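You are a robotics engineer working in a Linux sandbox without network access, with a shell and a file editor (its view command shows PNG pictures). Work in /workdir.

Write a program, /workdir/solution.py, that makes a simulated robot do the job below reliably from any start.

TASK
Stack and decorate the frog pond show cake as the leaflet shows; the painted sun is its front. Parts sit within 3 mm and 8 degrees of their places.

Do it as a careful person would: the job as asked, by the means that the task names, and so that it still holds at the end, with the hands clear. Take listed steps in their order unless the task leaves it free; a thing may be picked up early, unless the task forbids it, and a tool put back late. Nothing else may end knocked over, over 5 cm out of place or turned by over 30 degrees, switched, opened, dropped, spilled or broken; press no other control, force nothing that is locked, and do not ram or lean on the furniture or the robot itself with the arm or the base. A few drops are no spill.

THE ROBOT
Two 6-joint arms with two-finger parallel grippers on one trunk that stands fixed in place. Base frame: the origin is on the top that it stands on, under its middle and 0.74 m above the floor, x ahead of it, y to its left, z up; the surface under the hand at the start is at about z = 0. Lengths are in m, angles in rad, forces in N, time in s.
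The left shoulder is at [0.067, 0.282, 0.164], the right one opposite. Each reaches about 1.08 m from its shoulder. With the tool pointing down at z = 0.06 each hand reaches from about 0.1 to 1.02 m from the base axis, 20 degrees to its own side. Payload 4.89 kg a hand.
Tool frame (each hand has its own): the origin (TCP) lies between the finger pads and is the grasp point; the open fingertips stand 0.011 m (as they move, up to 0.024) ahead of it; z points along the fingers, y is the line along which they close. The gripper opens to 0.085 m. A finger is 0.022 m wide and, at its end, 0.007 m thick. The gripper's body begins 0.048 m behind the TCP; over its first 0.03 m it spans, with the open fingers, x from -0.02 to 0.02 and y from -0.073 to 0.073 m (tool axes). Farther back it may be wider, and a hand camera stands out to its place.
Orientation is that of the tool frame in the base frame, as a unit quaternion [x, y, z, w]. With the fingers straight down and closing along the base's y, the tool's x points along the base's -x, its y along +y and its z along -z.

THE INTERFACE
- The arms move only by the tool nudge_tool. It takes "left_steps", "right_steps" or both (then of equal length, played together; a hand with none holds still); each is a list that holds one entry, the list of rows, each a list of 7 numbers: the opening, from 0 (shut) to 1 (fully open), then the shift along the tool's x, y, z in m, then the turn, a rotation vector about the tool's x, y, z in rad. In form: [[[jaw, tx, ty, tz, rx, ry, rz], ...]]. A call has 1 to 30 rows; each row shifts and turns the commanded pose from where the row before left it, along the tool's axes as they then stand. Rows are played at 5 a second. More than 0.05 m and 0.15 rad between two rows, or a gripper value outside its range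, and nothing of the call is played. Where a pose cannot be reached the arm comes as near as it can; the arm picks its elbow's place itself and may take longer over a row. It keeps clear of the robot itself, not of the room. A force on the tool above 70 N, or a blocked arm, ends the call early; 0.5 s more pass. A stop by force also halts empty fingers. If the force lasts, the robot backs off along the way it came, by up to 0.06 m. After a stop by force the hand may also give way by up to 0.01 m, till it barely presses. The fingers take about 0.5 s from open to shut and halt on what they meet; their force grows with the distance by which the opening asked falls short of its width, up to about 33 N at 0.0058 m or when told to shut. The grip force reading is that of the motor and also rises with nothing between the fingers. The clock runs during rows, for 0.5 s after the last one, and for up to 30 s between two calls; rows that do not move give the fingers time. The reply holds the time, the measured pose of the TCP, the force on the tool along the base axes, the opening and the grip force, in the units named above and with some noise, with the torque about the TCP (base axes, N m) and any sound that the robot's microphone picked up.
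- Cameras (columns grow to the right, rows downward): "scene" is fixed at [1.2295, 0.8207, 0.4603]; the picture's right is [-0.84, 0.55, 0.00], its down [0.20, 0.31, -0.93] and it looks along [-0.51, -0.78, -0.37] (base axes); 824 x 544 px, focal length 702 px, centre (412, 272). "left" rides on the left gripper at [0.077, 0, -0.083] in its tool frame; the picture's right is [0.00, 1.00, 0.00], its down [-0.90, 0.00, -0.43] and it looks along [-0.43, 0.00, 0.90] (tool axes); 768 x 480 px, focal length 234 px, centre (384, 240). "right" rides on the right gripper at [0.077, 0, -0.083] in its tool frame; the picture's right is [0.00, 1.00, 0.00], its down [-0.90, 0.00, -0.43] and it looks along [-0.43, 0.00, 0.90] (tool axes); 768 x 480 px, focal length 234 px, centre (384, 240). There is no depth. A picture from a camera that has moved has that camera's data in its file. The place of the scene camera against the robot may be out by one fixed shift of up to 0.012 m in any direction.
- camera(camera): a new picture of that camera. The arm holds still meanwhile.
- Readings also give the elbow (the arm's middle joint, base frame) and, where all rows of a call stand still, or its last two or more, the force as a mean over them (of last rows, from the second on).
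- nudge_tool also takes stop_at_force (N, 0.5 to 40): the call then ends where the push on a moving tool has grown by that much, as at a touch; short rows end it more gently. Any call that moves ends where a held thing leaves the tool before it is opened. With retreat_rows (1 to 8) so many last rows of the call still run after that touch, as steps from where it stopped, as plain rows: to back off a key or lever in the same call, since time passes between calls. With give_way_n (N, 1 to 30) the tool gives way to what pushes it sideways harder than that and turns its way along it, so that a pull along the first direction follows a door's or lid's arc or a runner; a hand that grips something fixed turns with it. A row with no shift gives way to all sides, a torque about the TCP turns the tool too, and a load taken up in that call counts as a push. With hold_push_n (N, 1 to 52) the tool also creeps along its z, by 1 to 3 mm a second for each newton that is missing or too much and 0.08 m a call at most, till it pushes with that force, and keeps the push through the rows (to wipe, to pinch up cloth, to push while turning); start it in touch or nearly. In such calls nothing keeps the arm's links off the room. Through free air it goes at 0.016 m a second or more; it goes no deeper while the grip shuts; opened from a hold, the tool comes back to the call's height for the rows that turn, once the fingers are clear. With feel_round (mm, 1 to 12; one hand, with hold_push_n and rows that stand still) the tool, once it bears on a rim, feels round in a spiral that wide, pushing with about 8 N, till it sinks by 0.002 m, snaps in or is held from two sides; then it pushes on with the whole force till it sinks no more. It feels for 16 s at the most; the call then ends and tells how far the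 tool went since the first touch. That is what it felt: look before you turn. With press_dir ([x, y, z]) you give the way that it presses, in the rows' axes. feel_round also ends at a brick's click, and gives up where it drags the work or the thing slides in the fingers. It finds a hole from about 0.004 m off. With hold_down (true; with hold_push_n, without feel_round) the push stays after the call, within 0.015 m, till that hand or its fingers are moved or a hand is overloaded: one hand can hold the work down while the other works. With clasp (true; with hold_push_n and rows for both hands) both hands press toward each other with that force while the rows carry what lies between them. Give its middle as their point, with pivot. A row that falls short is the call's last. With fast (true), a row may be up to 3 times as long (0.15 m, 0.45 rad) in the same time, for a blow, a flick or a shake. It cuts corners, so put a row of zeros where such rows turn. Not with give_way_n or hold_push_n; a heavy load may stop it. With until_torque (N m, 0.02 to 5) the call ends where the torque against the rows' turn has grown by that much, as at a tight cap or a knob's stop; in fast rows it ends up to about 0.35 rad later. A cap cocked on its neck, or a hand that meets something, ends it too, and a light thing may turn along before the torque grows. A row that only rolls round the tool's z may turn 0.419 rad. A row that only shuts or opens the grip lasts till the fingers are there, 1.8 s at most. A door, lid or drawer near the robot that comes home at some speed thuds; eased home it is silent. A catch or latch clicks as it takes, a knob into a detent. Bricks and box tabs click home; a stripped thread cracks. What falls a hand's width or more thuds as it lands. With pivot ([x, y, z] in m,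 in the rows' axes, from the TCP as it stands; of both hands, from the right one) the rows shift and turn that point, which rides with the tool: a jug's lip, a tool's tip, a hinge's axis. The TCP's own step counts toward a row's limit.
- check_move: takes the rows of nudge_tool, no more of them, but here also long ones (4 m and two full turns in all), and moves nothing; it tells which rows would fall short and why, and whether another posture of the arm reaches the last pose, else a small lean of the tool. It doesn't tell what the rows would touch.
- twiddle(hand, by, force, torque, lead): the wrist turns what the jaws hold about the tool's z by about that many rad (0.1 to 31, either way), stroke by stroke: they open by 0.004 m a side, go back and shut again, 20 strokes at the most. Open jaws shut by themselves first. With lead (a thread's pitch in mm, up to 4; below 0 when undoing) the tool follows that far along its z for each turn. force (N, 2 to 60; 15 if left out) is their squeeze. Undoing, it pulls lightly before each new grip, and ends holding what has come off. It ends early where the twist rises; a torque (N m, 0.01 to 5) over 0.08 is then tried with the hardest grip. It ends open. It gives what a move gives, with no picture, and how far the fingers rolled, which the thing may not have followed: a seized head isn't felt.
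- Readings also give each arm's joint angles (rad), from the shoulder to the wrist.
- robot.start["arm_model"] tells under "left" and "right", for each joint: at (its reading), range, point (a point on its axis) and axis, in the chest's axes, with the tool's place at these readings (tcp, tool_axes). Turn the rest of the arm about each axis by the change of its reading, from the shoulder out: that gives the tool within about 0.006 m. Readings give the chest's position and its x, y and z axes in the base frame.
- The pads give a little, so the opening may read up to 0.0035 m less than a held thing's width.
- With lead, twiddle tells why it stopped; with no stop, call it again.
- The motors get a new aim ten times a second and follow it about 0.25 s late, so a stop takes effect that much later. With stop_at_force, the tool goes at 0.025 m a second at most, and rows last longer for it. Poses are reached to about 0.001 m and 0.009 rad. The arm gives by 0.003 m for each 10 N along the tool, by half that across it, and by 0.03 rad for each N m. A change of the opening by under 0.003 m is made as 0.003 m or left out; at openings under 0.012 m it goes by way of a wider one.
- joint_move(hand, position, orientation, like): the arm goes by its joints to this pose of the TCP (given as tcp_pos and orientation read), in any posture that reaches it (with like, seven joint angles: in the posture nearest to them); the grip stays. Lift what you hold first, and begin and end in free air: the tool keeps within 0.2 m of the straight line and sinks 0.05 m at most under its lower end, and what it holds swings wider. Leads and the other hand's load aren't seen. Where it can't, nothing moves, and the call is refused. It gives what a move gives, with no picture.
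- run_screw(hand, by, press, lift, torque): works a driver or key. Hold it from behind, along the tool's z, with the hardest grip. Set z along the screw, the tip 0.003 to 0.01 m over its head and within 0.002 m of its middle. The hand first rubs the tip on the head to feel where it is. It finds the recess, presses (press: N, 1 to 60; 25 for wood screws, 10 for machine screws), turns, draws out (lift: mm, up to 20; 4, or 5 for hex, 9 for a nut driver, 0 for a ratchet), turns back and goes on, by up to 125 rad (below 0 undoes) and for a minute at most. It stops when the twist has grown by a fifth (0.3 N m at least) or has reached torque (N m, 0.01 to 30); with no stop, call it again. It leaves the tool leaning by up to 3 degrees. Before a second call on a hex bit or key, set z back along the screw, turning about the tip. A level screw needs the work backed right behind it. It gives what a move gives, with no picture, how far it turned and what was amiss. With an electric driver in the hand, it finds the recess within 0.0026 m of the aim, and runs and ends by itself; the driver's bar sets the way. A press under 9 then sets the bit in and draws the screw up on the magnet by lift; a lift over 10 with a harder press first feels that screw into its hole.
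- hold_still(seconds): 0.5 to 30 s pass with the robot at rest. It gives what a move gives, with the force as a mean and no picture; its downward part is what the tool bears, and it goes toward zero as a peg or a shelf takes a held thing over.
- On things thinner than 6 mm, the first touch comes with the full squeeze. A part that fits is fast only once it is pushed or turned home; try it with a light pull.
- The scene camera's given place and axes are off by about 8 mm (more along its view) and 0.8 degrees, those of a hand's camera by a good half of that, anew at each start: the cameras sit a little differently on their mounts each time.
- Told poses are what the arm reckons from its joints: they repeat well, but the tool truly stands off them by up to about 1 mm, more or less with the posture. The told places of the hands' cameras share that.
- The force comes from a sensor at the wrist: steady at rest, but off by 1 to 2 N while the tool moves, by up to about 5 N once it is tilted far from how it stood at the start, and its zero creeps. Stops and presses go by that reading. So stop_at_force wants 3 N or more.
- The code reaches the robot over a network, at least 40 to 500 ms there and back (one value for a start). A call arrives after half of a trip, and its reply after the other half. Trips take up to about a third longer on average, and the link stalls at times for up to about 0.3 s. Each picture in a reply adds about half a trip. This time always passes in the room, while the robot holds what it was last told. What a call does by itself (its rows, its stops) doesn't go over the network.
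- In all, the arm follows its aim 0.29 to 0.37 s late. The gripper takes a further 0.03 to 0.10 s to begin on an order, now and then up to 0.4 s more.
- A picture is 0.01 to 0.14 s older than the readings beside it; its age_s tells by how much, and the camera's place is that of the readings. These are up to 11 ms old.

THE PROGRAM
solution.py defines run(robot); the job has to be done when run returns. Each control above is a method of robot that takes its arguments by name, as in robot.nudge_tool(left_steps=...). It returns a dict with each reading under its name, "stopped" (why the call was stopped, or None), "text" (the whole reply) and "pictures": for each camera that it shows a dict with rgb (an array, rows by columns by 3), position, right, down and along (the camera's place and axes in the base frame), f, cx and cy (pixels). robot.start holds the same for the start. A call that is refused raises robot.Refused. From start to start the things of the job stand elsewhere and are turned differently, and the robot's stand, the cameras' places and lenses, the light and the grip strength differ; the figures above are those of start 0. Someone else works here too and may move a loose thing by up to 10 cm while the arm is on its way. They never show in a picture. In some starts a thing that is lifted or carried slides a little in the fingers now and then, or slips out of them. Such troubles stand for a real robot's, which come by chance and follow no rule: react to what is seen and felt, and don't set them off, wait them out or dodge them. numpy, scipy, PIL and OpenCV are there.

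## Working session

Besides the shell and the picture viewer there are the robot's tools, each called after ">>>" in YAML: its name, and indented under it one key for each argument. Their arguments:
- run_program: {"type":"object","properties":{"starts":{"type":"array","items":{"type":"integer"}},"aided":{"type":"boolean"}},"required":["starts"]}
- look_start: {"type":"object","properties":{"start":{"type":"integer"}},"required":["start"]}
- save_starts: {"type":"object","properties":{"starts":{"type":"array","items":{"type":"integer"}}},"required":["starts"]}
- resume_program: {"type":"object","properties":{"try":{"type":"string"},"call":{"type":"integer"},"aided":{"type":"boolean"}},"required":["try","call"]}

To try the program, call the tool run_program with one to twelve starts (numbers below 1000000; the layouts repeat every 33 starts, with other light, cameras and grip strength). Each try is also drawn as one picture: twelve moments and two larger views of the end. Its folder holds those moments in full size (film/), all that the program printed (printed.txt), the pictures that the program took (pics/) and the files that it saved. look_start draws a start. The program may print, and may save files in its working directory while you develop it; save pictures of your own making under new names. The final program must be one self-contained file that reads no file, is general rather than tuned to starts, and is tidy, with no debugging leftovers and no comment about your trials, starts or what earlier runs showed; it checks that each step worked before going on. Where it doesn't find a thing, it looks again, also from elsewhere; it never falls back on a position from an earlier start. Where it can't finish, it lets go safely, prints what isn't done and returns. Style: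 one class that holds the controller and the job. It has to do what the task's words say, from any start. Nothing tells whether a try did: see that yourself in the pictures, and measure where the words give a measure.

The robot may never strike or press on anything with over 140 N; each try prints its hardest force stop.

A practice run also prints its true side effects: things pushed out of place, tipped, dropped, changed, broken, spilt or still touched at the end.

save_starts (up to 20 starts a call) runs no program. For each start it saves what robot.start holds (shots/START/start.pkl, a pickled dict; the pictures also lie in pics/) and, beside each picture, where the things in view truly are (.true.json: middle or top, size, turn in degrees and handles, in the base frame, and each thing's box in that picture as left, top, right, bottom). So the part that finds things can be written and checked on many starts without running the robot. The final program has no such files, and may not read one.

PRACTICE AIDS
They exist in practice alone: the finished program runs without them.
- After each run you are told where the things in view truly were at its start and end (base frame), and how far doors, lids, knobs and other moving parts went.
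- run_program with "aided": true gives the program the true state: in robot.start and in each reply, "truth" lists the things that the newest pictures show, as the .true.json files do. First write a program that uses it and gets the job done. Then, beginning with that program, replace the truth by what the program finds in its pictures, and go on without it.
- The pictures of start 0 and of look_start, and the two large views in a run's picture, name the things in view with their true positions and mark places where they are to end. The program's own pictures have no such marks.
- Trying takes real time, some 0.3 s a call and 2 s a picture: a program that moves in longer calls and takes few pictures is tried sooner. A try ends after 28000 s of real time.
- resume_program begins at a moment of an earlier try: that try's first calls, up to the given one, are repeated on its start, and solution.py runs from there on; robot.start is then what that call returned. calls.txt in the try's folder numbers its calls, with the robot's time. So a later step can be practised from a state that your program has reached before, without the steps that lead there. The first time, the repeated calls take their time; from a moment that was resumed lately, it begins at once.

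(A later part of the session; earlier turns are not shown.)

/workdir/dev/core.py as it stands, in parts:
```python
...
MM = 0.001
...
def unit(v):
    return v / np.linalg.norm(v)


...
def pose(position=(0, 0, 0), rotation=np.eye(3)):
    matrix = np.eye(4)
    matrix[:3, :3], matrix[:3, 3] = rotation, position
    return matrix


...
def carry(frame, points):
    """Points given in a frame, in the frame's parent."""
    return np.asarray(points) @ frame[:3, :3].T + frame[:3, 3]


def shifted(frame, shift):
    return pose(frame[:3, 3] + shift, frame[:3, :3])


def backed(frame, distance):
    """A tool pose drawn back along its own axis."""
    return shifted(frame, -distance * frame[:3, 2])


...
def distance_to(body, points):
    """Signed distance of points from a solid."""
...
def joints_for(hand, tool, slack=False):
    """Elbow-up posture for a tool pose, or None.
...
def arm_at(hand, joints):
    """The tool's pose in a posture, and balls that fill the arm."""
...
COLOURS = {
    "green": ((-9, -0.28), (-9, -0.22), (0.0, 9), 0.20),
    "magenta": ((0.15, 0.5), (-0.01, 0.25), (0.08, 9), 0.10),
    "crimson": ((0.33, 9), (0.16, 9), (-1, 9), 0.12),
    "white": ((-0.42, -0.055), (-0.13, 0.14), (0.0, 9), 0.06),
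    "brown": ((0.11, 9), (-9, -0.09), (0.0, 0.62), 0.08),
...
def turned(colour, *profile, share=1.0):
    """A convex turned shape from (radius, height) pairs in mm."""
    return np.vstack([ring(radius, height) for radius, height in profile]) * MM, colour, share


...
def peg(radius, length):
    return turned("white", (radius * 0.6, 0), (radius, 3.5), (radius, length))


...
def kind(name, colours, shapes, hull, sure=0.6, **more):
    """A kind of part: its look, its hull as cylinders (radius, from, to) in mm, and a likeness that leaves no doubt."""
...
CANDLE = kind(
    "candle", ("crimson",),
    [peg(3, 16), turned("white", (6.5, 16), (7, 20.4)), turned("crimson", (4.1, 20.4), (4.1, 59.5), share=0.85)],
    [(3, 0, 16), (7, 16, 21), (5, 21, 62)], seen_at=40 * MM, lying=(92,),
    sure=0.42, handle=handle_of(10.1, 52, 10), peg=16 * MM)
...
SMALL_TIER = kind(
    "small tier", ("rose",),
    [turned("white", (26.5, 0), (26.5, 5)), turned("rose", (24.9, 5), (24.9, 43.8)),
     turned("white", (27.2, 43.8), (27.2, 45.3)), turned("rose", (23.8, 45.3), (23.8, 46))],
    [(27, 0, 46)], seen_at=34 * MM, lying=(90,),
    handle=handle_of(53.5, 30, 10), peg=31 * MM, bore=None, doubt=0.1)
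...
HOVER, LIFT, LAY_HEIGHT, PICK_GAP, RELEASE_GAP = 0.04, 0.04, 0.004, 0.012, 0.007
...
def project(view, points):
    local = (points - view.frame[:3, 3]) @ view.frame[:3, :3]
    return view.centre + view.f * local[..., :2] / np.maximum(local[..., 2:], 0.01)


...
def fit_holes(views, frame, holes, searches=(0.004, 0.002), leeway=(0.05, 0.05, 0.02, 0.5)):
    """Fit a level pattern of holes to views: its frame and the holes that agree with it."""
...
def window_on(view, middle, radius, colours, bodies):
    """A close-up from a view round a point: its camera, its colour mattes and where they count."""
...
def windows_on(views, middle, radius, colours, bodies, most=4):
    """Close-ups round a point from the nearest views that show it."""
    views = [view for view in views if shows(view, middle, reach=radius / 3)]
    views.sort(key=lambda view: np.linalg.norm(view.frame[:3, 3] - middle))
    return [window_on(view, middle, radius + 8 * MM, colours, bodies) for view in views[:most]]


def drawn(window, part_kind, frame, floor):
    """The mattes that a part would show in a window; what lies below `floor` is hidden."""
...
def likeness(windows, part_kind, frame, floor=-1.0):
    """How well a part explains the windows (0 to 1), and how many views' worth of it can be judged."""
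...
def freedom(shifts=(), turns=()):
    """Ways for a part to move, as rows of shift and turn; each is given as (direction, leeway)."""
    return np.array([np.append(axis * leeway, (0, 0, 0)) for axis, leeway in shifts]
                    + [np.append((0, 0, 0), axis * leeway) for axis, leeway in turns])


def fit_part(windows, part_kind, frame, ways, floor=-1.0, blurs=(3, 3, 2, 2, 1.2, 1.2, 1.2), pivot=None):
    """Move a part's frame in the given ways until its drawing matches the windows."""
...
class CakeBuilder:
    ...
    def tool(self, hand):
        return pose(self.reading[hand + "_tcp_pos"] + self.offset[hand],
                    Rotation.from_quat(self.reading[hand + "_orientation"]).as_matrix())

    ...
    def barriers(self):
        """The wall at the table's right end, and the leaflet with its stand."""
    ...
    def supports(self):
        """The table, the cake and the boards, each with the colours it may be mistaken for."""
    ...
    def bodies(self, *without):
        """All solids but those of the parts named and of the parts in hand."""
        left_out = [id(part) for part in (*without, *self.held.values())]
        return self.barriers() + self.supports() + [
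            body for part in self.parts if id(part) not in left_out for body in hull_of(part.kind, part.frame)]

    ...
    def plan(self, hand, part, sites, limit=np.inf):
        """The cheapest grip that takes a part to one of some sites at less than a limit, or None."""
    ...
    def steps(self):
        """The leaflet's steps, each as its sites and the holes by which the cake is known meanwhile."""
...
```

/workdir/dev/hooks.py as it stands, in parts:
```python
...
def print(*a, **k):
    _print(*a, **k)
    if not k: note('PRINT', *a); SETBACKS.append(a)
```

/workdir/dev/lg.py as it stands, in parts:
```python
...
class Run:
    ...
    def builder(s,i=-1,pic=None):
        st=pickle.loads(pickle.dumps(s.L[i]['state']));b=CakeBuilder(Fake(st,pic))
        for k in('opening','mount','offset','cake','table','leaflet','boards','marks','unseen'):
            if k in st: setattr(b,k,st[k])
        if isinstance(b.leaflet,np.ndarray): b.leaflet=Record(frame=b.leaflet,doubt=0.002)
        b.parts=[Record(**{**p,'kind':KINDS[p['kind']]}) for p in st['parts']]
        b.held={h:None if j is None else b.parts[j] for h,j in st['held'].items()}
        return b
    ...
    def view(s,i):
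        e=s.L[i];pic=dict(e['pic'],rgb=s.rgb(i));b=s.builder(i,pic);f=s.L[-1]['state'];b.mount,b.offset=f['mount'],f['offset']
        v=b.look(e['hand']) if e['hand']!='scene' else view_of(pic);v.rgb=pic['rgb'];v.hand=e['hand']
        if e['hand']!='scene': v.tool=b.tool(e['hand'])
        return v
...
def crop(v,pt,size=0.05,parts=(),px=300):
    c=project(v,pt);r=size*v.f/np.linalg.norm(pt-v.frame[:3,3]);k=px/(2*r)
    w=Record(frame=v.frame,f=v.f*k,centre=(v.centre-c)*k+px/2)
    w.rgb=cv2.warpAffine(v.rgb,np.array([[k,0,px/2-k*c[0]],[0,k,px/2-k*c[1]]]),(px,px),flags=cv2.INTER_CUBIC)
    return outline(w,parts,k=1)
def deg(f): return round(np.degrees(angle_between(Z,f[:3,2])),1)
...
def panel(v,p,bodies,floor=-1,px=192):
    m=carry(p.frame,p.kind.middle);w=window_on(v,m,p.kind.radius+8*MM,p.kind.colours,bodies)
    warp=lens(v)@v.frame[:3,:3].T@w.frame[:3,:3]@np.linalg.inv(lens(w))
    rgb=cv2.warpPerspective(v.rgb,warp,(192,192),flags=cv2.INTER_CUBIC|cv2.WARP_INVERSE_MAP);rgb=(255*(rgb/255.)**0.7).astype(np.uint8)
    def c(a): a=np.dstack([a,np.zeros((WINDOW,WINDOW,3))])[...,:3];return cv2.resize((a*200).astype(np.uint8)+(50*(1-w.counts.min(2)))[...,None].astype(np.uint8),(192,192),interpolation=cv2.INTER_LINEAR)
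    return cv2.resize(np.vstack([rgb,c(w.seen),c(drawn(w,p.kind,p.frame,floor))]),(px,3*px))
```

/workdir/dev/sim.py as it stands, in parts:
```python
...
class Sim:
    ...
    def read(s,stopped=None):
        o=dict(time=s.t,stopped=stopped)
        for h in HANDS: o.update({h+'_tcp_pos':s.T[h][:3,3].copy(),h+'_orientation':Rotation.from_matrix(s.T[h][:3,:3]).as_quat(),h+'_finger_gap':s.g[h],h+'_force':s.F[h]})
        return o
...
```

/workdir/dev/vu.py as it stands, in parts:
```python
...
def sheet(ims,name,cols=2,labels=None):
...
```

View /workdir/v/a1.png

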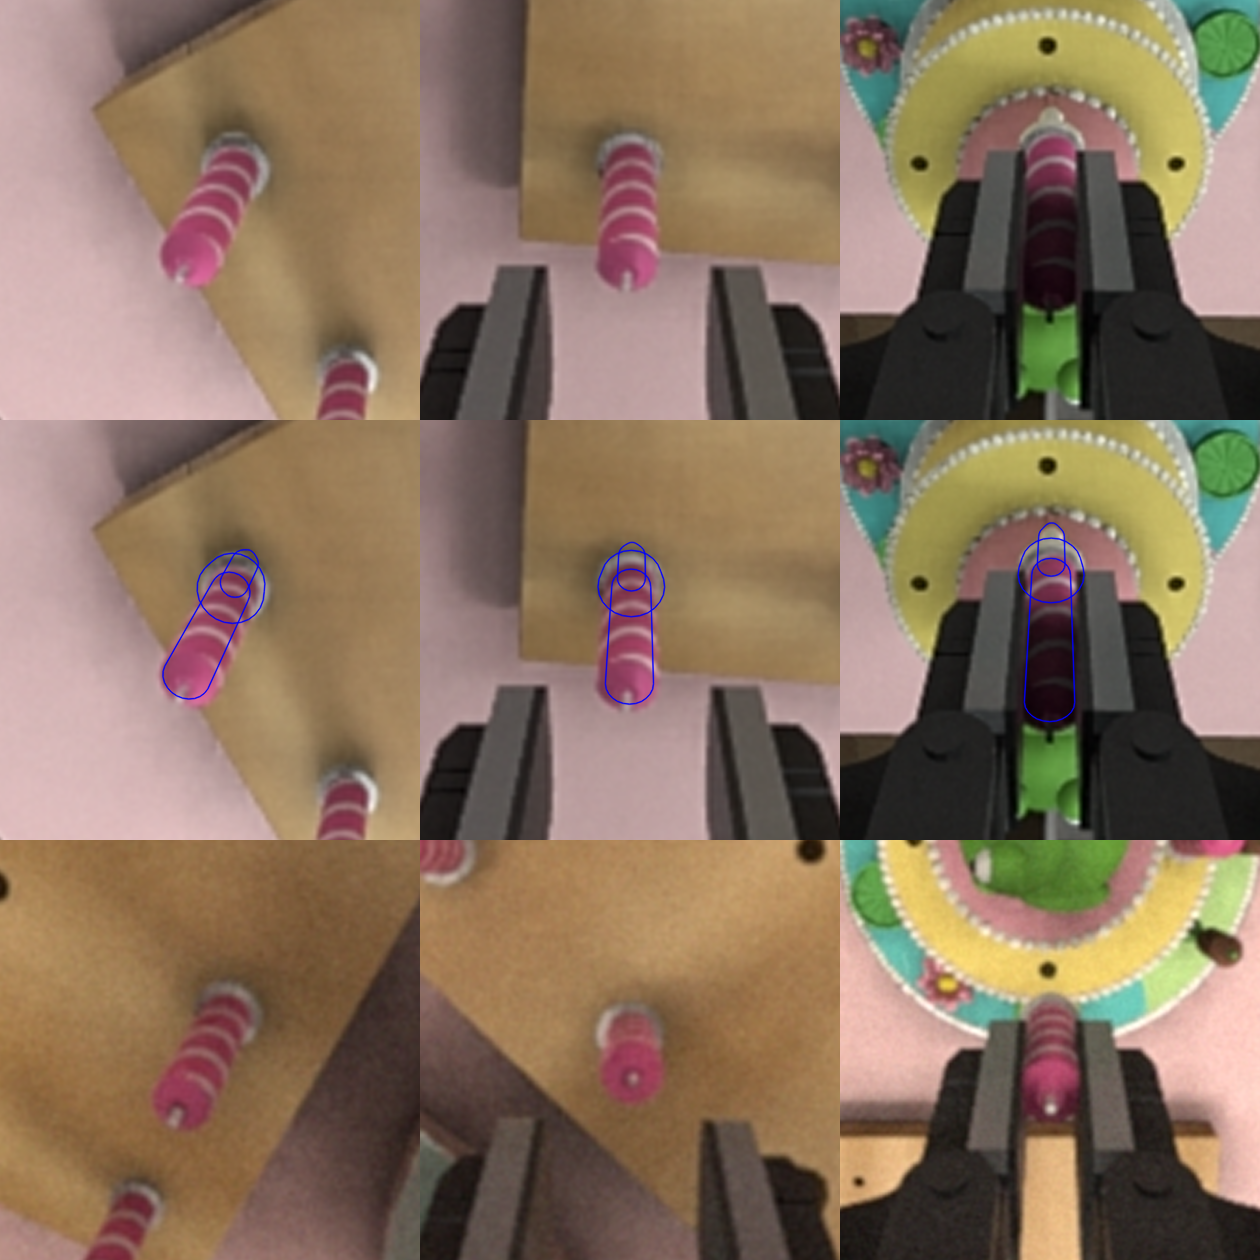

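```bash
cd /workdir/dev; ls ../runs/011_start45/; cat ../runs/011_start45/*.json 2>/dev/null | head -c 600; cat opt2.py | head -60
```

```text
calls.txt
film
film.png
log.pkl
notes.txt
pics
printed.txt
solution.py
from lg import *
exec(open('opt.py').read().split("def P(*a)")[0].split('\n',1)[1].replace("B={i:r.builder(max(i,15)) for i in V}","B={i:r.builder(max(i,15)) for i in V}"))
src=open('opt.py').read();exec(src[src.index('def P(*a)'):src.index('for name in sys.argv')])
name='water lily'
MODELS[name]=(18,[3,6.5,10.3,20,22,8,22.5,12.2,26,27.7,7,10.1,32.7,5.6,31.1],lambda a:[peg(a[0],18),turned("green",(a[1],18),(a[2],a[3]),(a[2],a[4])),turned("magenta",(a[5],a[6]),(a[7],a[8]),(a[7],a[9])),turned("magenta",(a[10],a[9]),(a[11],a[12])),egg(None,(0,0,a[14]),(a[13],a[13],1))])
I=instances(name)
for s,pt,tilt in((18,(.881,.17),180),(9,(.767,.46),180),(9,(.666,.146),65)):
    r2=Run(f'010_start{s}');b=r2.builder();V2=[r2.view(i) for i in range(1,len(r2.L)-1)]
    near=[p for p in b.parts if p.kind is LILY and np.linalg.norm(p.frame[:2,3]-pt)<0.05]
    if tilt==180: f=pose((*pt,0.035),turn(Y*np.pi))
    else:
        ax=near[0].frame[:3,2];f=pose((*near[0].frame[:2,3],0.0016),turn(Z*np.arctan2(ax[1],ax[0]))@turn(Y*np.radians(65)))
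    W=windows_on(V2,carry(f,LILY.middle),LILY.radius,LILY.colours,b.bodies(*near),4);I+=[Record(W=W,frame=f,floor=0,f0=f)]*2
a0=a=np.array(MODELS[name][1],float)
def res(a):
    k=mk(name,a);return np.concatenate([cv2.GaussianBlur((drawn(w,k,i.frame,i.floor)-w.seen)*w.counts,(0,0),1).ravel() for i in I for w in i.W])
for it in range(8):
    k=mk(name,a)
    if it%2==0:
        for i in I: i.frame=fit_part(i.W,k,i.frame,freedom([(X,.005),(Y,.005)],[(Z,.2)]*int(abs(i.frame[2,2])<.9)),i.floor,(2.5,1.5,1.2))
    e=res(a);J=np.array([(res(a+d)-res(a-d))/0.8 for d in 0.4*np.eye(len(a))]);a=a+np.clip(np.linalg.solve(J@J.T+np.eye(len(a)),-J@e-(a-a0)),-1,1)
print(a.round(1).tolist(),[round(float(likeness(i.W,mk(name,a),i.frame,i.floor)[0]),2) for i in I])
for s in (2,3,8,9,10,11,13,14,15,16,18,27):
    r=Run(f'010_start{s}');v=r.view(1);f,_=cake_in(v);l=find_leaflet(v,*find_table([v]),f);print(s,l and (l.frame[:2,3].round(3).tolist(),round(l.doubt*1e3)),end='; ')
```

```bash
cd /workdir; ls shots | tr '\n' ' '; ls shots/2 shots/2/pics; python - <<'E'
import json,glob
for f in glob.glob('/workdir/shots/2/**/*scene*.true.json',recursive=True):
    d=json.load(open(f));print(f);print(json.dumps(d)[:1200])
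E
```

```text
0 1 10 11 12 13 14 15 16 17 18 19 2 20 21 22 23 24 25 26 27 28 29 3 30 31 32 33 34 35 4 5 6 7 8 9 shots/2:
pics
start.pkl

shots/2/pics:
000_left.json
000_left.png
000_left.true.json
000_right.json
000_right.png
000_right.true.json
000_scene.json
000_scene.png
000_scene.true.json
/workdir/shots/2/pics/000_scene.true.json
{"time_s": 0.0, "things": [{"name": "show cake base", "centre": [0.778, 0.042, 0.041], "size": [0.24, 0.24, 0.082], "yaw": 93.0, "tilt": 0, "foot_top_z": [0.0, 0.082], "box": [336, 263, 487, 375]}, {"name": "middle cake tier", "centre": [0.733, -0.343, 0.047], "size": [0.112, 0.112, 0.093], "yaw": 95.0, "tilt": 0, "foot_top_z": [0.0, 0.093], "box": [239, 220, 297, 274]}, {"name": "small cake tier", "centre": [0.899, -0.262, 0.023], "size": [0.053, 0.053, 0.046], "yaw": 149.0, "tilt": 0, "foot_top_z": [0.0, 0.046], "box": [208, 278, 245, 316]}, {"name": "cake candle", "centre": [0.876, -0.187, 0.043], "size": [0.014, 0.014, 0.062], "yaw": 90.0, "tilt": 0, "foot_top_z": [0.012, 0.074], "box": [261, 274, 271, 304]}, {"name": "cake candle", "centre": [0.876, -0.133, 0.043], "size": [0.014, 0.014, 0.062], "yaw": 90.0, "tilt": 0, "foot_top_z": [0.012, 0.074], "box": [284, 283, 293, 314]}, {"name": "cake candle", "centre": [0.822, -0.187, 0.043], "size": [0.014, 0.014, 0.062], "yaw": 90.0, "tilt": 0, "foot_top_z": [0.012, 0.074], "box": [285, 265, 294, 292]}, {"name": "cake candle", "centre": [0.822, -0.133, 0.043], "size": [0.014, 0.014, 0.062], "yaw": 90.0, "tilt": 0, "foot_top_z": [0.0
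```

```bash
cd /workdir/dev; cat >> lg.py <<'E'
def truth(start):
    T=[]
    for f in glob.glob(f'/workdir/shots/{start%33}/pics/*.true.json'):
        for t in json.load(open(f))['things']:
            if not any(t['name']==u['name'] and t['centre']==u['centre'] for u in T): T.append(t)
    return T
def picks(r):
    """(pic index of last pick view, hand, kind) from the notes"""
    import re
    return [(int(m[1]),m[2],m[3].strip()) for m in re.finditer(r'PICK \S+ pic(\d+) (\w+) ([a-z ]+)\[',open(r.dir+'/notes.txt').read())]
E
cat > a2.py <<'E'
from lg import *
D=[]
for s in (35,38,39,41,42,43,45):
    r=Run(f'011_start{s}');T=np.array([t['centre'] for t in truth(s) if 'candle' in t['name']])
    seen=[]
    for i,h,k in picks(r):
        if k!='candle': continue
        b=r.builder(i);p=r.builder(i+1).held[h]
        if p is None: continue
        j=np.linalg.norm(T[:,:2]-p.frame[:2,3],axis=1).argmin()
        if j in seen or p.frame[2,3]>0.05: continue
        seen.append(j)
        me=[q for q in b.parts if q.kind is CANDLE and np.linalg.norm(q.frame[:2,3]-p.frame[:2,3])<0.008]
        bd=b.boards[1] if np.linalg.norm(b.boards[1].frame[:2,3]-T[j,:2])<0.12 else b.boards[0]
        V=[r.view(i-1),r.view(i)]
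        fb,found=fit_holes(V,bd.frame,[x for x in bd.holes],leeway=(0.004,0.004,0.001,0.02))
        H=np.array([carry(fb,np.array(x[:3])) for x in bd.holes]);hh=H[np.linalg.norm(H[:,:2]-T[j,:2],axis=1).argmin()]
        print(s,i,h,'fit-true',((p.frame[:2,3]-T[j,:2])*1e3).round(1),'hole-true',((hh[:2]-T[j,:2])*1e3).round(1),round(hh[2]*1e3,1),len(found))
        D.append(dict(s=s,V=[{k:x for k,x in vars(v).items()} for v in V],true=T[j],hole=hh,n=len(found),bodies=b.bodies(*me),hand=h))
pickle.dump(D,open('/tmp/cand.pkl','wb'))
E
python a2.py
```

```text
35 92 right fit-true [1.6 1.3] hole-true [0.1 0.3] 24.6 7
35 96 right fit-true [1.4 0.7] hole-true [0.1 0.4] 24.5 10
35 101 right fit-true [1.8 1.5] hole-true [0.3 0.1] 25.1 6
35 108 right fit-true [1.8 1.6] hole-true [0.2 0.2] 24.8 12
38 93 right fit-true [1.4 0.2] hole-true [-0.5  0. ] 24.6 5
38 98 right fit-true [1.7 1.4] hole-true [-0.4 -0.4] 25.0 9
38 103 left fit-true [-0.8 -0.4] hole-true [-0.8 -0.6] 24.8 8
39 97 right fit-true [1.6 2.1] hole-true [0.3 1.4] 24.8 7
39 102 right fit-true [2.1 2.6] hole-true [0.4 1.2] 24.9 9
39 107 left fit-true [0.1 0.8] hole-true [0.1 1.2] 24.9 5
39 118 right fit-true [1.7 2.5] hole-true [0.2 1.2] 24.9 11
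41 86 right fit-true [3.2 2.9] hole-true [1.  1.7] 25.2 6
41 91 right fit-true [2.8 2.8] hole-true [1.  1.5] 25.0 10
41 96 left fit-true [ 3.9 -0.1] hole-true [1.2 1.4] 24.7 10
41 104 right fit-true [2.1 3.2] hole-true [0.5 1.9] 25.0 11
42 104 right fit-true [1.4 1.8] hole-true [-0.2  0.7] 24.9 8
42 108 right fit-true [1.3 0.9] hole-true [0.1 0.6] 25.3 7
42 112 right fit-true [2.  2.2] hole-true [0.1 0.6] 24.7 10
42 124 right fit-true [3.1 1.1] hole-true [ 0.9 -0.2] 24.9 9
43 92 right fit-true [0.5 1.9] hole-true [-0.6  1.4] 24.1 7
43 97 right fit-true [0.8 2.3] hole-true [-0.5  1.6] 24.6 9
43 101 right fit-true [1.  2.1] hole-true [-0.5  1.2] 24.6 6
43 109 right fit-true [1.3 1.4] hole-true [-0.1  1.2] 24.5 11
45 99 right fit-true [1.6 0.2] hole-true [-0.1 -0. ] 25.2 6
45 104 right fit-true [ 1.8 -0. ] hole-true [ 0.1 -0.3] 24.8 10
45 109 right fit-true [2.9 1.5] hole-true [ 0.7 -0.2] 24.9 7
45 116 right fit-true [3.1 0.4] hole-true [ 1.  -1.2] 24.7 12
```

```bash
cd /workdir/dev; cat > a3.py <<'E'
from lg import *
D=pickle.load(open('/tmp/cand.pkl','rb'))
last=None;ims=[]
for d in D:
    if d['s']==last and d['hand']=='right': continue
    last=d['s'];v=Record(**d['V'][1]);base=d['hole']
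    toward=unit((v.frame[:3,3]-base)*(1,1,0));out=[]
    for z in (7,10,15,22,30,38):
        P=np.array([base+Z*(z+dz)*MM+toward*0.005 for dz in np.linspace(-2,2,9)]);px=project(v,P).round().astype(int)
        c=v.colour[px[:,1],px[:,0]];out.append(np.median(c,0))
    px=project(v,base+toward*0.02).round().astype(int);out.append(v.colour[px[1],px[0]])
    print(d['s'],d['hand'][0],' | '.join('%5.2f %5.2f %4.2f'%tuple(o) for o in out))
    w=window_on(v,base+Z*0.022,0.03,("crimson","white"),d['bodies'])
    p=Record(kind=CANDLE,frame=pose(base-Z*0.016))
    ims.append(np.vstack([crop(v,base+Z*0.022,0.03,[p],192),panel(v,p,d['bodies'],base[2])[192:384]]))
sheet(ims[:10],'a1',5)
E
python a3.py
```

```text
35 r -0.06  0.00 0.78 |  0.55  0.21 0.35 |  0.62  0.31 0.35 |  0.71  0.36 0.35 |  0.68  0.33 0.37 |  0.23  0.12 0.64 |  0.07 -0.38 0.70
38 r  0.05  0.04 0.73 |  0.72  0.35 0.32 |  0.19  0.06 0.62 |  0.72  0.34 0.36 |  0.72  0.35 0.37 |  0.52  0.22 0.45 |  0.08 -0.03 0.73
38 l  0.09 -0.01 0.55 |  0.09 -0.01 0.55 |  0.25  0.02 0.48 |  0.33  0.08 0.49 |  0.39  0.09 0.48 |  0.35  0.13 0.55 | -0.00 -0.31 0.88
39 r  0.01  0.01 0.67 |  0.57  0.28 0.35 |  0.32  0.14 0.54 |  0.66  0.34 0.37 |  0.67  0.33 0.38 |  0.20  0.10 0.72 |  0.06 -0.36 0.73
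39 l  0.15  0.09 0.54 |  0.20  0.10 0.66 |  0.40  0.17 0.48 |  0.24  0.11 0.69 |  0.43  0.20 0.47 |  0.50  0.25 0.45 | -0.00 -0.30 0.92
41 r  0.04  0.02 0.70 |  0.68  0.34 0.34 |  0.32  0.13 0.53 |  0.73  0.37 0.35 |  0.72  0.35 0.35 |  0.27  0.10 0.58 |  0.05 -0.38 0.77
41 l  0.18  0.10 0.55 |  0.66  0.35 0.35 |  0.20  0.09 0.63 |  0.68  0.35 0.37 |  0.70  0.37 0.37 |  0.61  0.30 0.39 |  0.08 -0.39 0.63
42 r  0.01  0.01 0.70 |  0.65  0.31 0.33 |  0.64  0.28 0.34 |  0.71  0.35 0.34 |  0.60  0.26 0.37 |  0.35  0.15 0.51 |  0.07 -0.41 0.69
43 r -0.06 -0.01 0.82 |  0.59  0.25 0.35 |  0.64  0.29 0.36 |  0.71  0.36 0.36 |  0.53  0.20 0.40 |  0.18  0.09 0.76 |  0.06 -0.39 0.72
45 r  0.21  0.09 0.52 |  0.55  0.24 0.35 |  0.26  0.09 0.60 |  0.64  0.28 0.39 |  0.67  0.32 0.39 |  0.60  0.29 0.43 |  0.07 -0.37 0.76
```

View /workdir/v/a1.png

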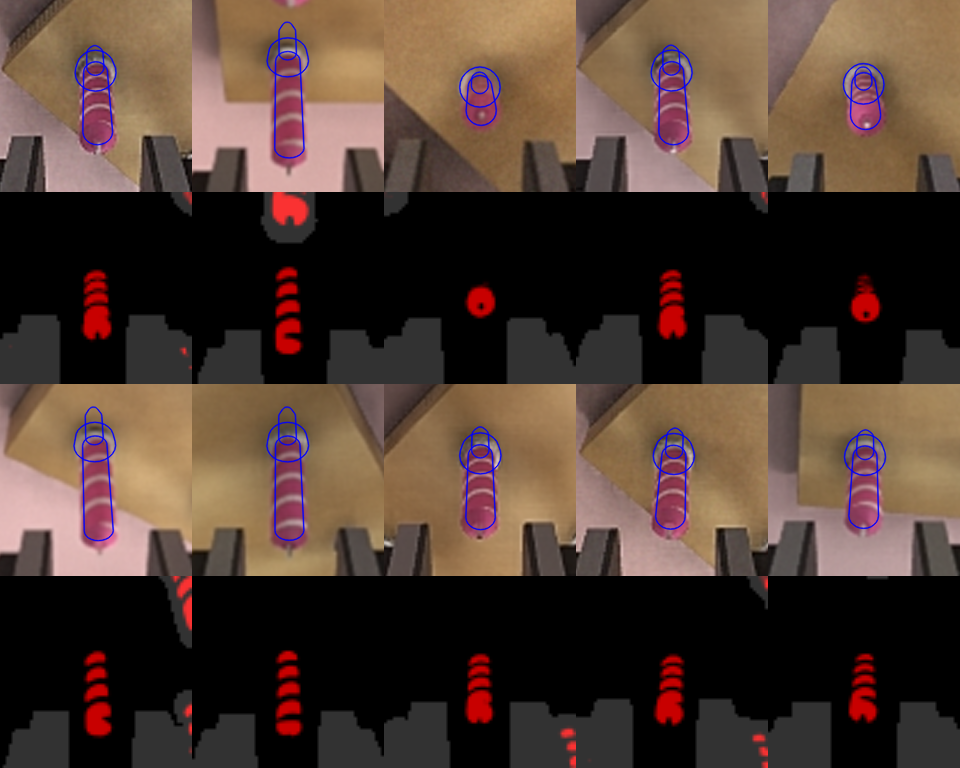

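```bash
cd /workdir/dev; cat > a4.py <<'E'
from lg import *
D=pickle.load(open('/tmp/cand.pkl','rb'))
def mk(a,col):
    return kind("candle",(col,),[peg(3,13),turned("white",(6.5,13),(7,17.4)),turned(col,(a[0],a[1]),(a[0],a[2]),share=min(1,a[5]/10)),turned(col,(a[0],a[2]),(a[0],a[3]),(a[0]*.6,a[4]))],
      [(3,0,13),(7,13,18),(5,18,62)],seen_at=37*MM,lying=(92,),sure=.42,handle=None,peg=13*MM)
for box in (((0.33,9),(0.16,9),(-1,9),0.12),((0.22,9),(0.07,9),(-1,9),0.12),((0.15,9),(0.04,9),(-1,9),0.08),((0.25,9),(0.0,9),(-1,9),0.3))[int(sys.argv[1])::2]:
    COLOURS['crimson']=box;col='crimson'
    a0=a=np.array([4.6,17.4,51,56,58.5,8.5])
    I=[]
    for d in D:
        f=pose((*d['hole'][:2],0.012));V=[Record(**v) for v in d['V']]
        I.append(Record(W=windows_on(V,carry(f,Z*.031),0.032,(col,),d['bodies']),frame=f,floor=0.025,d=d))
    def res(a):
        k=mk(a,col);return np.concatenate([cv2.GaussianBlur((drawn(w,k,i.frame,i.floor)-w.seen)*w.counts,(0,0),1).ravel() for i in I for w in i.W])
    for it in range(6):
        e=res(a);J=np.array([(res(a+d)-res(a-d))/0.8 for d in 0.4*np.eye(len(a))]);a=a+np.clip(np.linalg.solve(J@J.T+np.eye(len(a)),-J@e-(a-a0)),-1,1)
    k=mk(a,col);E=[];S=[]
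    for i in I:
        f=fit_part(i.W,k,shifted(i.frame,X*0.001),freedom([(X,.02),(Y,.02)]),i.floor,(3,2,1.2,1.2,1.2));E.append((f-i.frame)[:2,3]*1e3);S.append(likeness(i.W,k,f,i.floor)[0])
    E=np.array(E);print(box,a.round(1),'mean',E.mean(0).round(2),'std',E.std(0).round(2),'max',np.abs(E).max(0).round(2),'score',np.percentile(S,(0,50)).round(2))
    print('   left:',[e.round(1).tolist() for e,i in zip(E,I) if i.d['hand']=='left'])
E
python a4.py 0 & python a4.py 1; wait
```

```text
((0.33, 9), (0.16, 9), (-1, 9), 0.12) [ 4.2 18.5 52.3 58.6 58.5  6.2] mean [ 0.14 -0.08] std [0.17 0.15] max [0.43 0.36] score [0.61 0.7 ]
   left: [[-0.2, 0.0], [-0.2, -0.3], [-0.1, 0.0]]
((0.15, 9), (0.04, 9), (-1, 9), 0.08) [ 4.6 19.1 51.2 59.1 58.5  9.1] mean [ 0.13 -0.05] std [0.18 0.11] max [0.51 0.29] score [0.81 0.88]
   left: [[-0.2, -0.1], [-0.0, -0.1], [-0.0, -0.0]]
((0.22, 9), (0.07, 9), (-1, 9), 0.12) [ 4.5 18.9 52.2 58.9 58.5  8. ] mean [ 0.12 -0.06] std [0.17 0.14] max [0.45 0.34] score [0.74 0.81]
   left: [[-0.2, -0.1], [0.0, -0.2], [-0.1, 0.1]]
((0.25, 9), (0.0, 9), (-1, 9), 0.3) [ 4.6 19.1 52.5 58.7 58.5  7.8] mean [ 0.13 -0.07] std [0.17 0.13] max [0.44 0.33] score [0.73 0.81]
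   left: [[-0.2, -0.1], [-0.1, -0.3], [0.1, -0.1]]
```

```bash
cd /workdir/dev; python - <<'E'
from lg import *
for s in range(33):
    T=truth(s);c=[t for t in T if 'base' in t['name']][0];C=np.array([t['centre'] for t in T if 'candle' in t['name']])
    print(s,c['centre'][:2],c['yaw'],'candles',C.mean(0)[:2].round(2),len(C),end=' | ' if s%2==0 else '\n')
E
cat src/70_survey.py
```

```text
0 [0.717, 0.062] -105.0 candles [ 0.82 -0.18] 4 | 1 [0.651, 0.05] -5.0 candles [ 0.65 -0.16] 4
2 [0.778, 0.042] 93.0 candles [ 0.85 -0.16] 4 | 3 [0.783, 0.048] 90.0 candles [ 0.83 -0.15] 4
4 [0.785, 0.055] 90.0 candles [ 0.84 -0.14] 4 | 5 [0.785, 0.055] 90.0 candles [ 0.82 -0.14] 4
6 [0.781, 0.056] 93.0 candles [ 0.8  -0.16] 4 | 7 [0.585, 0.055] 90.0 candles [ 0.7  -0.16] 4
8 [0.825, 0.012] 179.0 candles [ 0.81 -0.22] 4 | 9 [0.781, 0.041] 86.0 candles [ 0.88 -0.17] 4
10 [0.775, 0.032] 92.0 candles [ 0.85 -0.21] 4 | 11 [0.778, 0.057] 16.0 candles [ 0.79 -0.16] 4
12 [0.733, 0.057] 90.0 candles [ 0.83 -0.18] 4 | 13 [0.758, 0.033] 87.0 candles [ 0.85 -0.16] 4
14 [0.755, 0.052] 97.0 candles [ 0.85 -0.16] 4 | 15 [0.78, 0.053] 89.0 candles [ 0.84 -0.21] 4
16 [0.735, 0.055] 90.0 candles [ 0.88 -0.15] 4 | 17 [0.839, 0.051] 2.0 candles [ 0.77 -0.15] 4
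18 [0.785, 0.055] 90.0 candles [ 0.81 -0.17] 4 | 19 [0.786, 0.035] 89.0 candles [ 0.83 -0.16] 4
20 [0.787, -0.018] 87.0 candles [ 0.85 -0.21] 4 | 21 [0.785, 0.055] 90.0 candles [ 0.85 -0.17] 4
22 [0.74, 0.065] 88.0 candles [ 0.81 -0.14] 4 | 23 [0.744, 0.059] 90.0 candles [ 0.87 -0.18] 4
24 [0.616, 0.06] 165.0 candles [ 0.66 -0.19] 4 | 25 [0.648, 0.049] -179.0 candles [ 0.74 -0.17] 4
26 [0.631, 0.075] -85.0 candles [ 0.65 -0.16] 4 | 27 [0.794, 0.002] 3.0 candles [ 0.81 -0.21] 4
28 [0.694, 0.049] 86.0 candles [ 0.71 -0.15] 4 | 29 [0.815, 0.029] 179.0 candles [ 0.85 -0.16] 4
30 [0.735, 0.038] 1.0 candles [ 0.8  -0.18] 4 | 31 [0.607, 0.063] 83.0 candles [ 0.63 -0.2 ] 4
32 [0.587, 0.038] 7.0 candles [ 0.62 -0.2 ] 4 |     # ------------------------------------------------------------ getting to know the table

    def rough_cake(self):
        """The cake's frame from the scene camera, or else from hands raised over the table."""
        frame = find_cake(view_of(self.robot.camera(camera="scene")["pictures"]["scene"]))
        for hand in HANDS:
            if frame is None:
                frame = find_cake(self.look(hand))
        if frame is None:
            raise Setback("the cake is not to be seen")
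        return frame

    def overview(self, hand, shift):
        """A view of the whole table from above the leaflet."""
        position = self.cake.frame[:3, 3] * (1, 0, 0) + (-0.17, HANDS[hand] * 0.15, 0.41) + shift
        self.travel(hand, pose(np.maximum(position, (0.4, -1, 0)), pointing_down(0)))
        return self.look(hand)

    def find_surroundings(self, views):
        """Place the table, with the wall at its right end, and the leaflet."""
        table = find_table(views)
        leaflets = list(filter(None, (find_leaflet(view, *table, self.cake.frame) for view in views))) if table else []
        if leaflets:
            self.table = Record(frame=table[0], half=table[1])
            self.leaflet = min(leaflets, key=lambda leaflet: leaflet.doubt)

    def cake_holes_in(self, views):
        """The cake's holes in those of some views that show the cake where the latest one does."""
        fits = [fit for fit in (cake_in(view, heading(self.cake.frame)) for view in views) if len(fit[1]) >= 6]
        if fits:
            self.cake.frame = pose((*fits[-1][0][:2, 3], CAKE_TOP), fits[-1][0][:3, :3])
        return [item for frame, found in fits if np.linalg.norm((frame - self.cake.frame)[:2, 3]) < 0.018 for item in found]

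    def calibrate(self, hand, views):
        """Find a camera's error on its mount from the cake's holes; returns these and more views."""
        known = self.cake.frame[:3, 3] if any(offset.any() for offset in self.offset.values()) else None
        angles = [(0, -0.3 * Y), (1.4, 0.2 * X), (-1.4, -0.2 * X)]
        for twist, tilt in angles:
            views = views + self.look_at(hand, self.cake.frame[:3, 3], yaws=(twist,), tilt=tilt, distance=0.17)
        views = views + self.look_round(hand)
        for twist, tilt in angles + [(0, 0.1 * X), (0.7, -0.2 * Y), (-0.7, -0.2 * Y), (1.8, -0.2 * Y)]:
            found = self.cake_holes_in(views)
            turns = [heading(view.told) for view, _, _ in found]
            if len(found) >= 40 and np.ptp(np.unwrap(turns)) > 1.5:
                mount, frame, miss = fit_mount(found, self.cake.frame)
                if miss < 0.35 and np.linalg.norm(turn_of(mount[:3, :3])) < 0.04:
                    break
                for view in views:
                    view.frame = view.told
            views = views + self.look_at(hand, self.cake.frame[:3, 3], yaws=(twist,), tilt=tilt, distance=0.17)
        else:
            raise Setback(f"the {hand} camera could not be calibrated")
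        agrees = known is not None and np.linalg.norm((known - frame[:3, 3])[:2]) < 0.005
        self.offset[hand] = known - frame[:3, 3] if agrees else Z * (CAKE_TOP - frame[2, 3])
        self.mount[hand], self.cake.frame = mount, shifted(frame, self.offset[hand])
        for view in views:
            view.told = shifted(view.told, self.offset[hand])
            view.frame = view.told @ mount
        return views

    def look_round(self, hand):
        return [view for point, yaws in self.lookouts(hand)[:3] for view in self.look_at(hand, point, yaws=yaws, distance=0.27)]

    def lookouts(self, hand):
        """Points of the table for a hand to look at, with the hand's turn for each."""
        side = HANDS[hand]
        spots = [(-0.14, 0.3, 0), (0.14, 0.3, 0), (0.2, 0.1, 1.2), (-0.17, 0.1, 1.2), (0.2, 0.36, -1.2),
                 (0, 0.42, 1.2), (-0.25, 0.38, 0.8), (0, 0.18, -1.2)]
        return [(self.cake.frame[:3, 3] * (1, 0, 0) + (x, side * y, 0.02),
                 (side * yaw, side * yaw + 0.6, side * yaw - 0.6, -side * yaw)) for x, y, yaw in spots]

    def survey(self):
        """Calibrate both cameras and find everything on the table."""
        for hand in HANDS:
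            tool = self.tool(hand)
            self.move(hand, [shifted(tool, Z * (0.42 - tool[2, 3]))], still=0)
        self.cake = Record(frame=self.rough_cake())
        views, overviews = [], []
        for hand in HANDS:
            own = []
            for shift in ((0, 0, 0), (-0.06, -0.08 * HANDS[hand], 0.03), (0.06, 0.08 * HANDS[hand], 0.03)):
                own.append(self.overview(hand, shift))
                if views:
                    break
                frame, found = cake_in(own[-1])
                if len(found) >= 3:
                    self.cake.frame = pose((*frame[:2, 3], CAKE_TOP), frame[:3, :3])
                    self.find_surroundings(own)
                if self.leaflet is not None:
                    break
            else:
                raise Setback("the table or the leaflet is not to be seen")
            views, overviews = views + self.calibrate(hand, own), overviews + own
            self.find_surroundings(overviews)
        if any(self.cake_strayed(view) for view in views):
            self.check_supports("right", self.look_at("right", self.cake.frame[:3, 3], distance=0.25))
            views = [view for view in views if not self.cake_strayed(view)]
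            views += self.look_round("right") + self.look_round("left")
        spots = [(hand, *spot) for hand in HANDS for spot in self.lookouts(hand)[3:]]
        for pattern in BOARDS:
            frame = find_board(views, pattern)
            for hand, point, yaws in spots:
                if frame is None:
                    views += self.look_at(hand, point, yaws=yaws, distance=0.27)
                    frame = find_board(views[-2:], pattern)
            if frame is not None:
                self.boards.append(Record(frame=frame, half=pattern.half, height=pattern.height, holes=pattern.holes))
        self.search(spots, views)

    def missing(self):
        """The kind of each part whose place is not known."""
        return [part_kind for part_kind, count in STOCK
                for _ in range(count - sum(part.kind is part_kind for part in self.parts))]

    def search(self, spots, views):
        """Find the missing parts in some views, looking closer at doubtful ones and on at further spots."""
        spots, checked = list(spots), []
        while True:
            self.discover(views)
            doubtful = [part for part in self.loose() if part.score < part.kind.sure and len(checked) < 8
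                        and all(np.linalg.norm(carry(part.frame, part.kind.middle) - point) > 0.03 for point in checked)]
            if doubtful:
                checked.append(carry(doubtful[0].frame, doubtful[0].kind.middle))
                for yaws in ((0.9, 0.4, 0), (-0.9, -0.4, 1.6)):
                    views = views + self.look_at(self.hands_for(checked[-1])[0], checked[-1], yaws=yaws, distance=0.19)
                self.forget(doubtful[0])
            elif self.missing() and spots:
                hand, point, yaws = min(spots, key=lambda spot: spot[0] != self.side_of(self.missing()[0]))
                spots = [spot for spot in spots if spot[1] is not point]
                views = views + self.look_at(hand, point, yaws=yaws, distance=0.27)
            else:
                break
        self.unseen = len(self.missing())

    def hands_for(self, point):
        """Both hands, the one on a point's side first."""
        return sorted(HANDS, key=lambda hand: -HANDS[hand] * point[1])

    def side_of(self, part_kind):
        """The hand on whose side a missing part is likelier: where it was last seen, or where its fellows are."""
        if self.last_seen is not None:
            return self.hands_for(self.last_seen)[0]
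        return self.hands_for(sum((part.frame[:3, 3] for part in self.parts if part.kind is part_kind), np.zeros(3)))[0]

    def search_again(self):
        """Look round the place where a part was last seen, then over the whole table."""
        point = self.cake.frame[:3, 3] if self.last_seen is None else self.last_seen
        hand = self.hands_for(point)[0]
        views = [view for yaws in ((0.6, 0, 1.2), (-0.9, -1.4, -0.4))
                 for view in self.look_at(hand, point, yaws=yaws, distance=0.27)]
        self.check_supports(hand, views[-1:])
        spots = [(hand, *spot) for hand in HANDS for spot in self.lookouts(hand)]
        self.search(sorted(spots, key=lambda spot: np.linalg.norm(spot[1] - point)),
                    [view for view in views if not self.cake_strayed(view)])

    def discover(self, views):
        """Add the missing parts that these views show, the clearest first."""
        unsure = []
        for colour in dict.fromkeys(colour for part_kind in self.missing() for colour in part_kind.signs):
            tried = []
            for point in blobs(views, colour, self.bodies()) if self.wanted(colour) else ():
                if self.wanted(colour) and self.in_the_open(point) and all(
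                        np.linalg.norm(point - other) > 0.01 for other in tried):
                    tried.append(point)
                    part = recognise(views, point, self.wanted(colour), self.bodies(), self.ground)
                    if part and part.score > part.kind.sure:
                        self.adopt(part)
                    elif part and part.score > part.kind.likeness:
                        unsure.append(part)
        for part in sorted(unsure, key=lambda part: -part.score / part.kind.sure):
            self.adopt(part)

    def wanted(self, colour):
        """The missing kinds that can be spotted by a colour."""
        return list({part_kind.name: part_kind for part_kind in self.missing() if colour in part_kind.signs}.values())

    def in_the_open(self, point):
        """Whether a point lies over the table and in nothing that is known."""
        return (min(distance_to(body, point) for body in self.bodies()) > MM
                and min(distance_to(body, point) for body in self.barriers()) > 0.012
                and (np.abs(carry(inverse(self.table.frame), point)[:2]) < self.table.half).all())

    def adopt(self, part):
        if any(part.kind is part_kind for part_kind in self.missing()) and self.in_the_open(
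                carry(part.frame, Z * part.kind.seen_at)):
            self.parts.append(Record(**vars(part), placed=False, failures=dict.fromkeys(HANDS, 0)))
```

```bash
cd /workdir/dev; grep -n -B3 -A3 "blocked" ../runs/011_start43/notes.txt | cut -c1-150 | head -50; grep -n "blocked" ../runs/011_start43/calls.txt | cut -c1-200| head; head -3 ../runs/011_start43/calls.txt | cut -c1-300
```

```text
123-CHOOSE right small tier [ 983.2 -234.2    0.9] 1.9 cost 0.51 cake cpu 139
124-  refit True small tier pic77 [ 984.4 -234.1    0. ] 0.0 0.96
125-  refit True small tier pic78 [ 984.5 -234.2    0. ] 0.0 0.95
126:  call 354 STOP stopped in row 5 (right hand): the arm was blocked (upper arm on something outside); the commanded pose is now the measured one
127:PRINT setback: the right hand was stopped: stopped in row 5 (right hand): the arm was blocked (upper arm on something outside); the commanded pose
128-CHOOSE right small tier [ 984.5 -234.2    0. ] 0.0 cost 2.34 cake cpu 142
129-  refit True small tier pic79 [ 984.4 -234.1    0. ] 0.0 0.96
130-  refit True small tier pic80 [ 984.6 -234.2    0. ] 0.0 0.95
131:  call 361 STOP stopped in row 5 (right hand): the arm was blocked (upper arm on something outside); the commanded pose is now the measured one
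132:PRINT setback: the right hand was stopped: stopped in row 5 (right hand): the arm was blocked (upper arm on something outside); the commanded pose
133-CHOOSE right small tier [ 984.6 -234.2    0. ] 0.0 cost 4.34 cake cpu 145
134-  refit True small tier pic81 [ 984.5 -233.8    0. ] 0.0 0.96
135-  refit True small tier pic82 [ 984.7 -234.     0. ] 0.0 0.95
136:  call 368 STOP stopped in row 5 (right hand): the arm was blocked (upper arm on something outside); the commanded pose is now the measured one
137:PRINT setback: the right hand was stopped: stopped in row 5 (right hand): the arm was blocked (upper arm on something outside); the commanded pose
138-CHOOSE right small tier [ 984.7 -234.     0. ] 0.0 cost 6.34 cake cpu 148
139-  refit True small tier pic83 [ 984.3 -234.2    0. ] 0.0 0.96
140-  refit True small tier pic84 [ 984.5 -234.1    0. ] 0.0 0.95
1 1.1 s nudge_tool
2 2.2 s nudge_tool
3 2.3 s camera
```

```bash
cd /workdir/dev; sed -n 140,146p ../runs/011_start43/notes.txt | cut -c1-150; cat > a5.py <<'E'
from lg import *
r=Run('011_start43')
for i in (78,79,84):
    b=r.builder(i);tool=b.tool('right');j=joints_for('right',tool,slack=True)
    print(i,tool[:3,3],'lean',180-deg(tool),'joints',j,'real',b.reading['right_joint angles'],b.reading['right_elbow'])
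    arm=arm_at('right',j)[1]
    for k,body in enumerate(b.barriers()+b.supports()[:1]):
        d=distance_to(body,arm[:,:3])-arm[:,3];print('   body',k,round(d.min()*1e3,1),d.argmin(),arm[d.argmin()])
b=r.builder(78);p=[p for p in b.parts if p.kind is SMALL_TIER][0]
site=[s for s,_ in b.steps()][5];plan=b.plan('right',p,site)
for t in (backed(plan.tool,HOVER),plan.tool):
    j=joints_for('right',t);arm=arm_at('right',j)[1];print(t[:3,3],180-deg(t),j)
    for k,body in enumerate(b.barriers()+b.supports()[:1]):
        d=distance_to(body,arm[:,:3])-arm[:,3];print('   body',k,round(d.min()*1e3,1),d.argmin(),arm[d.argmin()])
print(b.leaflet,b.table)
E
python a5.py; ls ../runs/011_start43/film
```

```text
  refit True small tier pic84 [ 984.5 -234.1    0. ] 0.0 0.95
PICK 369-380 pic84 right small tier [ 984.5 -234.1    0. ] 0.0 sc 0.95 lean 15 spin 120 gap 54.7 Fz -1.5
  grip pic85 [0.2 0.8 0.8] [-0.1  0.   0. ] sc 0.95
  aim True [ 0.5  0.7 -0. ]
  in [-0.1 -0.8 -1. ] F [ 0.2 -0.6  6.3] calls 5
  conf True pic86 0.74 [0. 0. 0.] cake t 818
CHOOSE left frog [754.6 401.8  -0.1] 2.1 cost 0.39 cake cpu 151
78 [ 0.9728 -0.241   0.0785] lean 15.0 joints [ 0.0159  1.0943  0.6546 -0.23    0.1262 -0.4898] real [0.014, 1.094, 0.0, 0.648, 1.972, 1.445, -0.49] [0.437, -0.4079, 0.3589]
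   body 0 131.2 41 [ 0.8236 -0.4208  0.2895  0.043 ]
   body 1 51.7 26 [ 0.4353 -0.267   0.3589  0.0646]
   body 2 251.0 11 [ 0.2556 -0.2789  0.2661  0.0516]
   body 3 180.3 15 [ 0.3275 -0.2777  0.3032  0.0516]
   body 4 158.2 58 [ 0.9444 -0.2574  0.2012  0.043 ]
79 [ 0.9677 -0.2183  0.1428] lean 14.699999999999989 joints [ 0.0755  1.0597  0.563  -0.2568 -0.0055 -0.8696] real [0.073, 1.061, 0.0, 0.552, 1.869, 1.574, -0.871] [0.4301, -0.386, 0.3708]
   body 0 163.2 22 [ 0.4276 -0.3651  0.3719  0.0653]
   body 1 51.1 26 [ 0.4186 -0.2455  0.3719  0.0653]
   body 2 258.8 11 [ 0.2432 -0.2677  0.2729  0.0523]
   body 3 180.3 15 [ 0.3136 -0.2624  0.3125  0.0523]
   body 4 222.7 58 [ 0.9355 -0.22    0.2657  0.043 ]
84 [ 0.9737 -0.2405  0.0783] lean 15.300000000000011 joints [ 0.0155  1.0957  0.6538 -0.233   0.1299 -0.4959] real [0.014, 1.094, 0.0, 0.648, 1.976, 1.44, -0.497] [0.4381, -0.4078, 0.359]
   body 0 130.9 41 [ 0.8238 -0.4212  0.2887  0.043 ]
   body 1 51.4 26 [ 0.4356 -0.2672  0.3584  0.0646]
   body 2 250.7 11 [ 0.2558 -0.2789  0.2658  0.0516]
   body 3 180.0 15 [ 0.3278 -0.2778  0.3029  0.0516]
   body 4 157.9 58 [ 0.9449 -0.2574  0.2009  0.043 ]
[ 0.9731 -0.2407  0.0788] 15.0 [ 0.0163  1.0953  0.6521 -0.23    0.1261 -0.4929]
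   body 0 131.5 41 [ 0.8239 -0.4206  0.2897  0.043 ]
   body 1 51.3 26 [ 0.4354 -0.2669  0.3586  0.0646]
   body 2 250.8 11 [ 0.2556 -0.2788  0.2659  0.0516]
   body 3 180.0 15 [ 0.3276 -0.2776  0.303   0.0516]
   body 4 158.5 58 [ 0.9446 -0.2571  0.2015  0.043 ]
[ 0.982  -0.2355  0.0402] 15.0 [ 0.0221  1.1631  0.6171 -0.2307  0.1248 -0.4872]
   body 0 136.1 41 [ 0.8337 -0.4159  0.251   0.043 ]
   body 1 31.4 26 [ 0.4468 -0.2644  0.3325  0.0649]
   body 2 235.7 12 [ 0.2799 -0.2771  0.2603  0.0519]
   body 3 164.3 15 [ 0.3356 -0.2759  0.2844  0.0519]
   body 4 119.8 58 [ 0.9536 -0.2519  0.1628  0.043 ]
namespace(frame=array([[ 0.9994, -0.0339,  0.    ,  0.5718],
       [ 0.0339,  0.9994,  0.    ,  0.0231],
       [ 0.    ,  0.    ,  1.    ,  0.    ],
       [ 0.    ,  0.    ,  0.    ,  1.    ]]), doubt=np.float64(0.002122717498204585)) namespace(frame=array([[ 0.0035, -1.    ,  0.    ,  0.6873],
       [ 1.    ,  0.0035,  0.    ,  0.0063],
       [ 0.    ,  0.    ,  1.    ,  0.    ],
       [ 0.    ,  0.    ,  0.    ,  1.    ]]), half=array([0.6008, 0.3384]))
00_0s.png
01_56s.png
02_112s.png
03_178s.png
04_281s.png
05_394s.png
06_613s.png
07_802s.png
08_995s.png
09_1243s.png
10_1467s.png
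11_1796s.png
```

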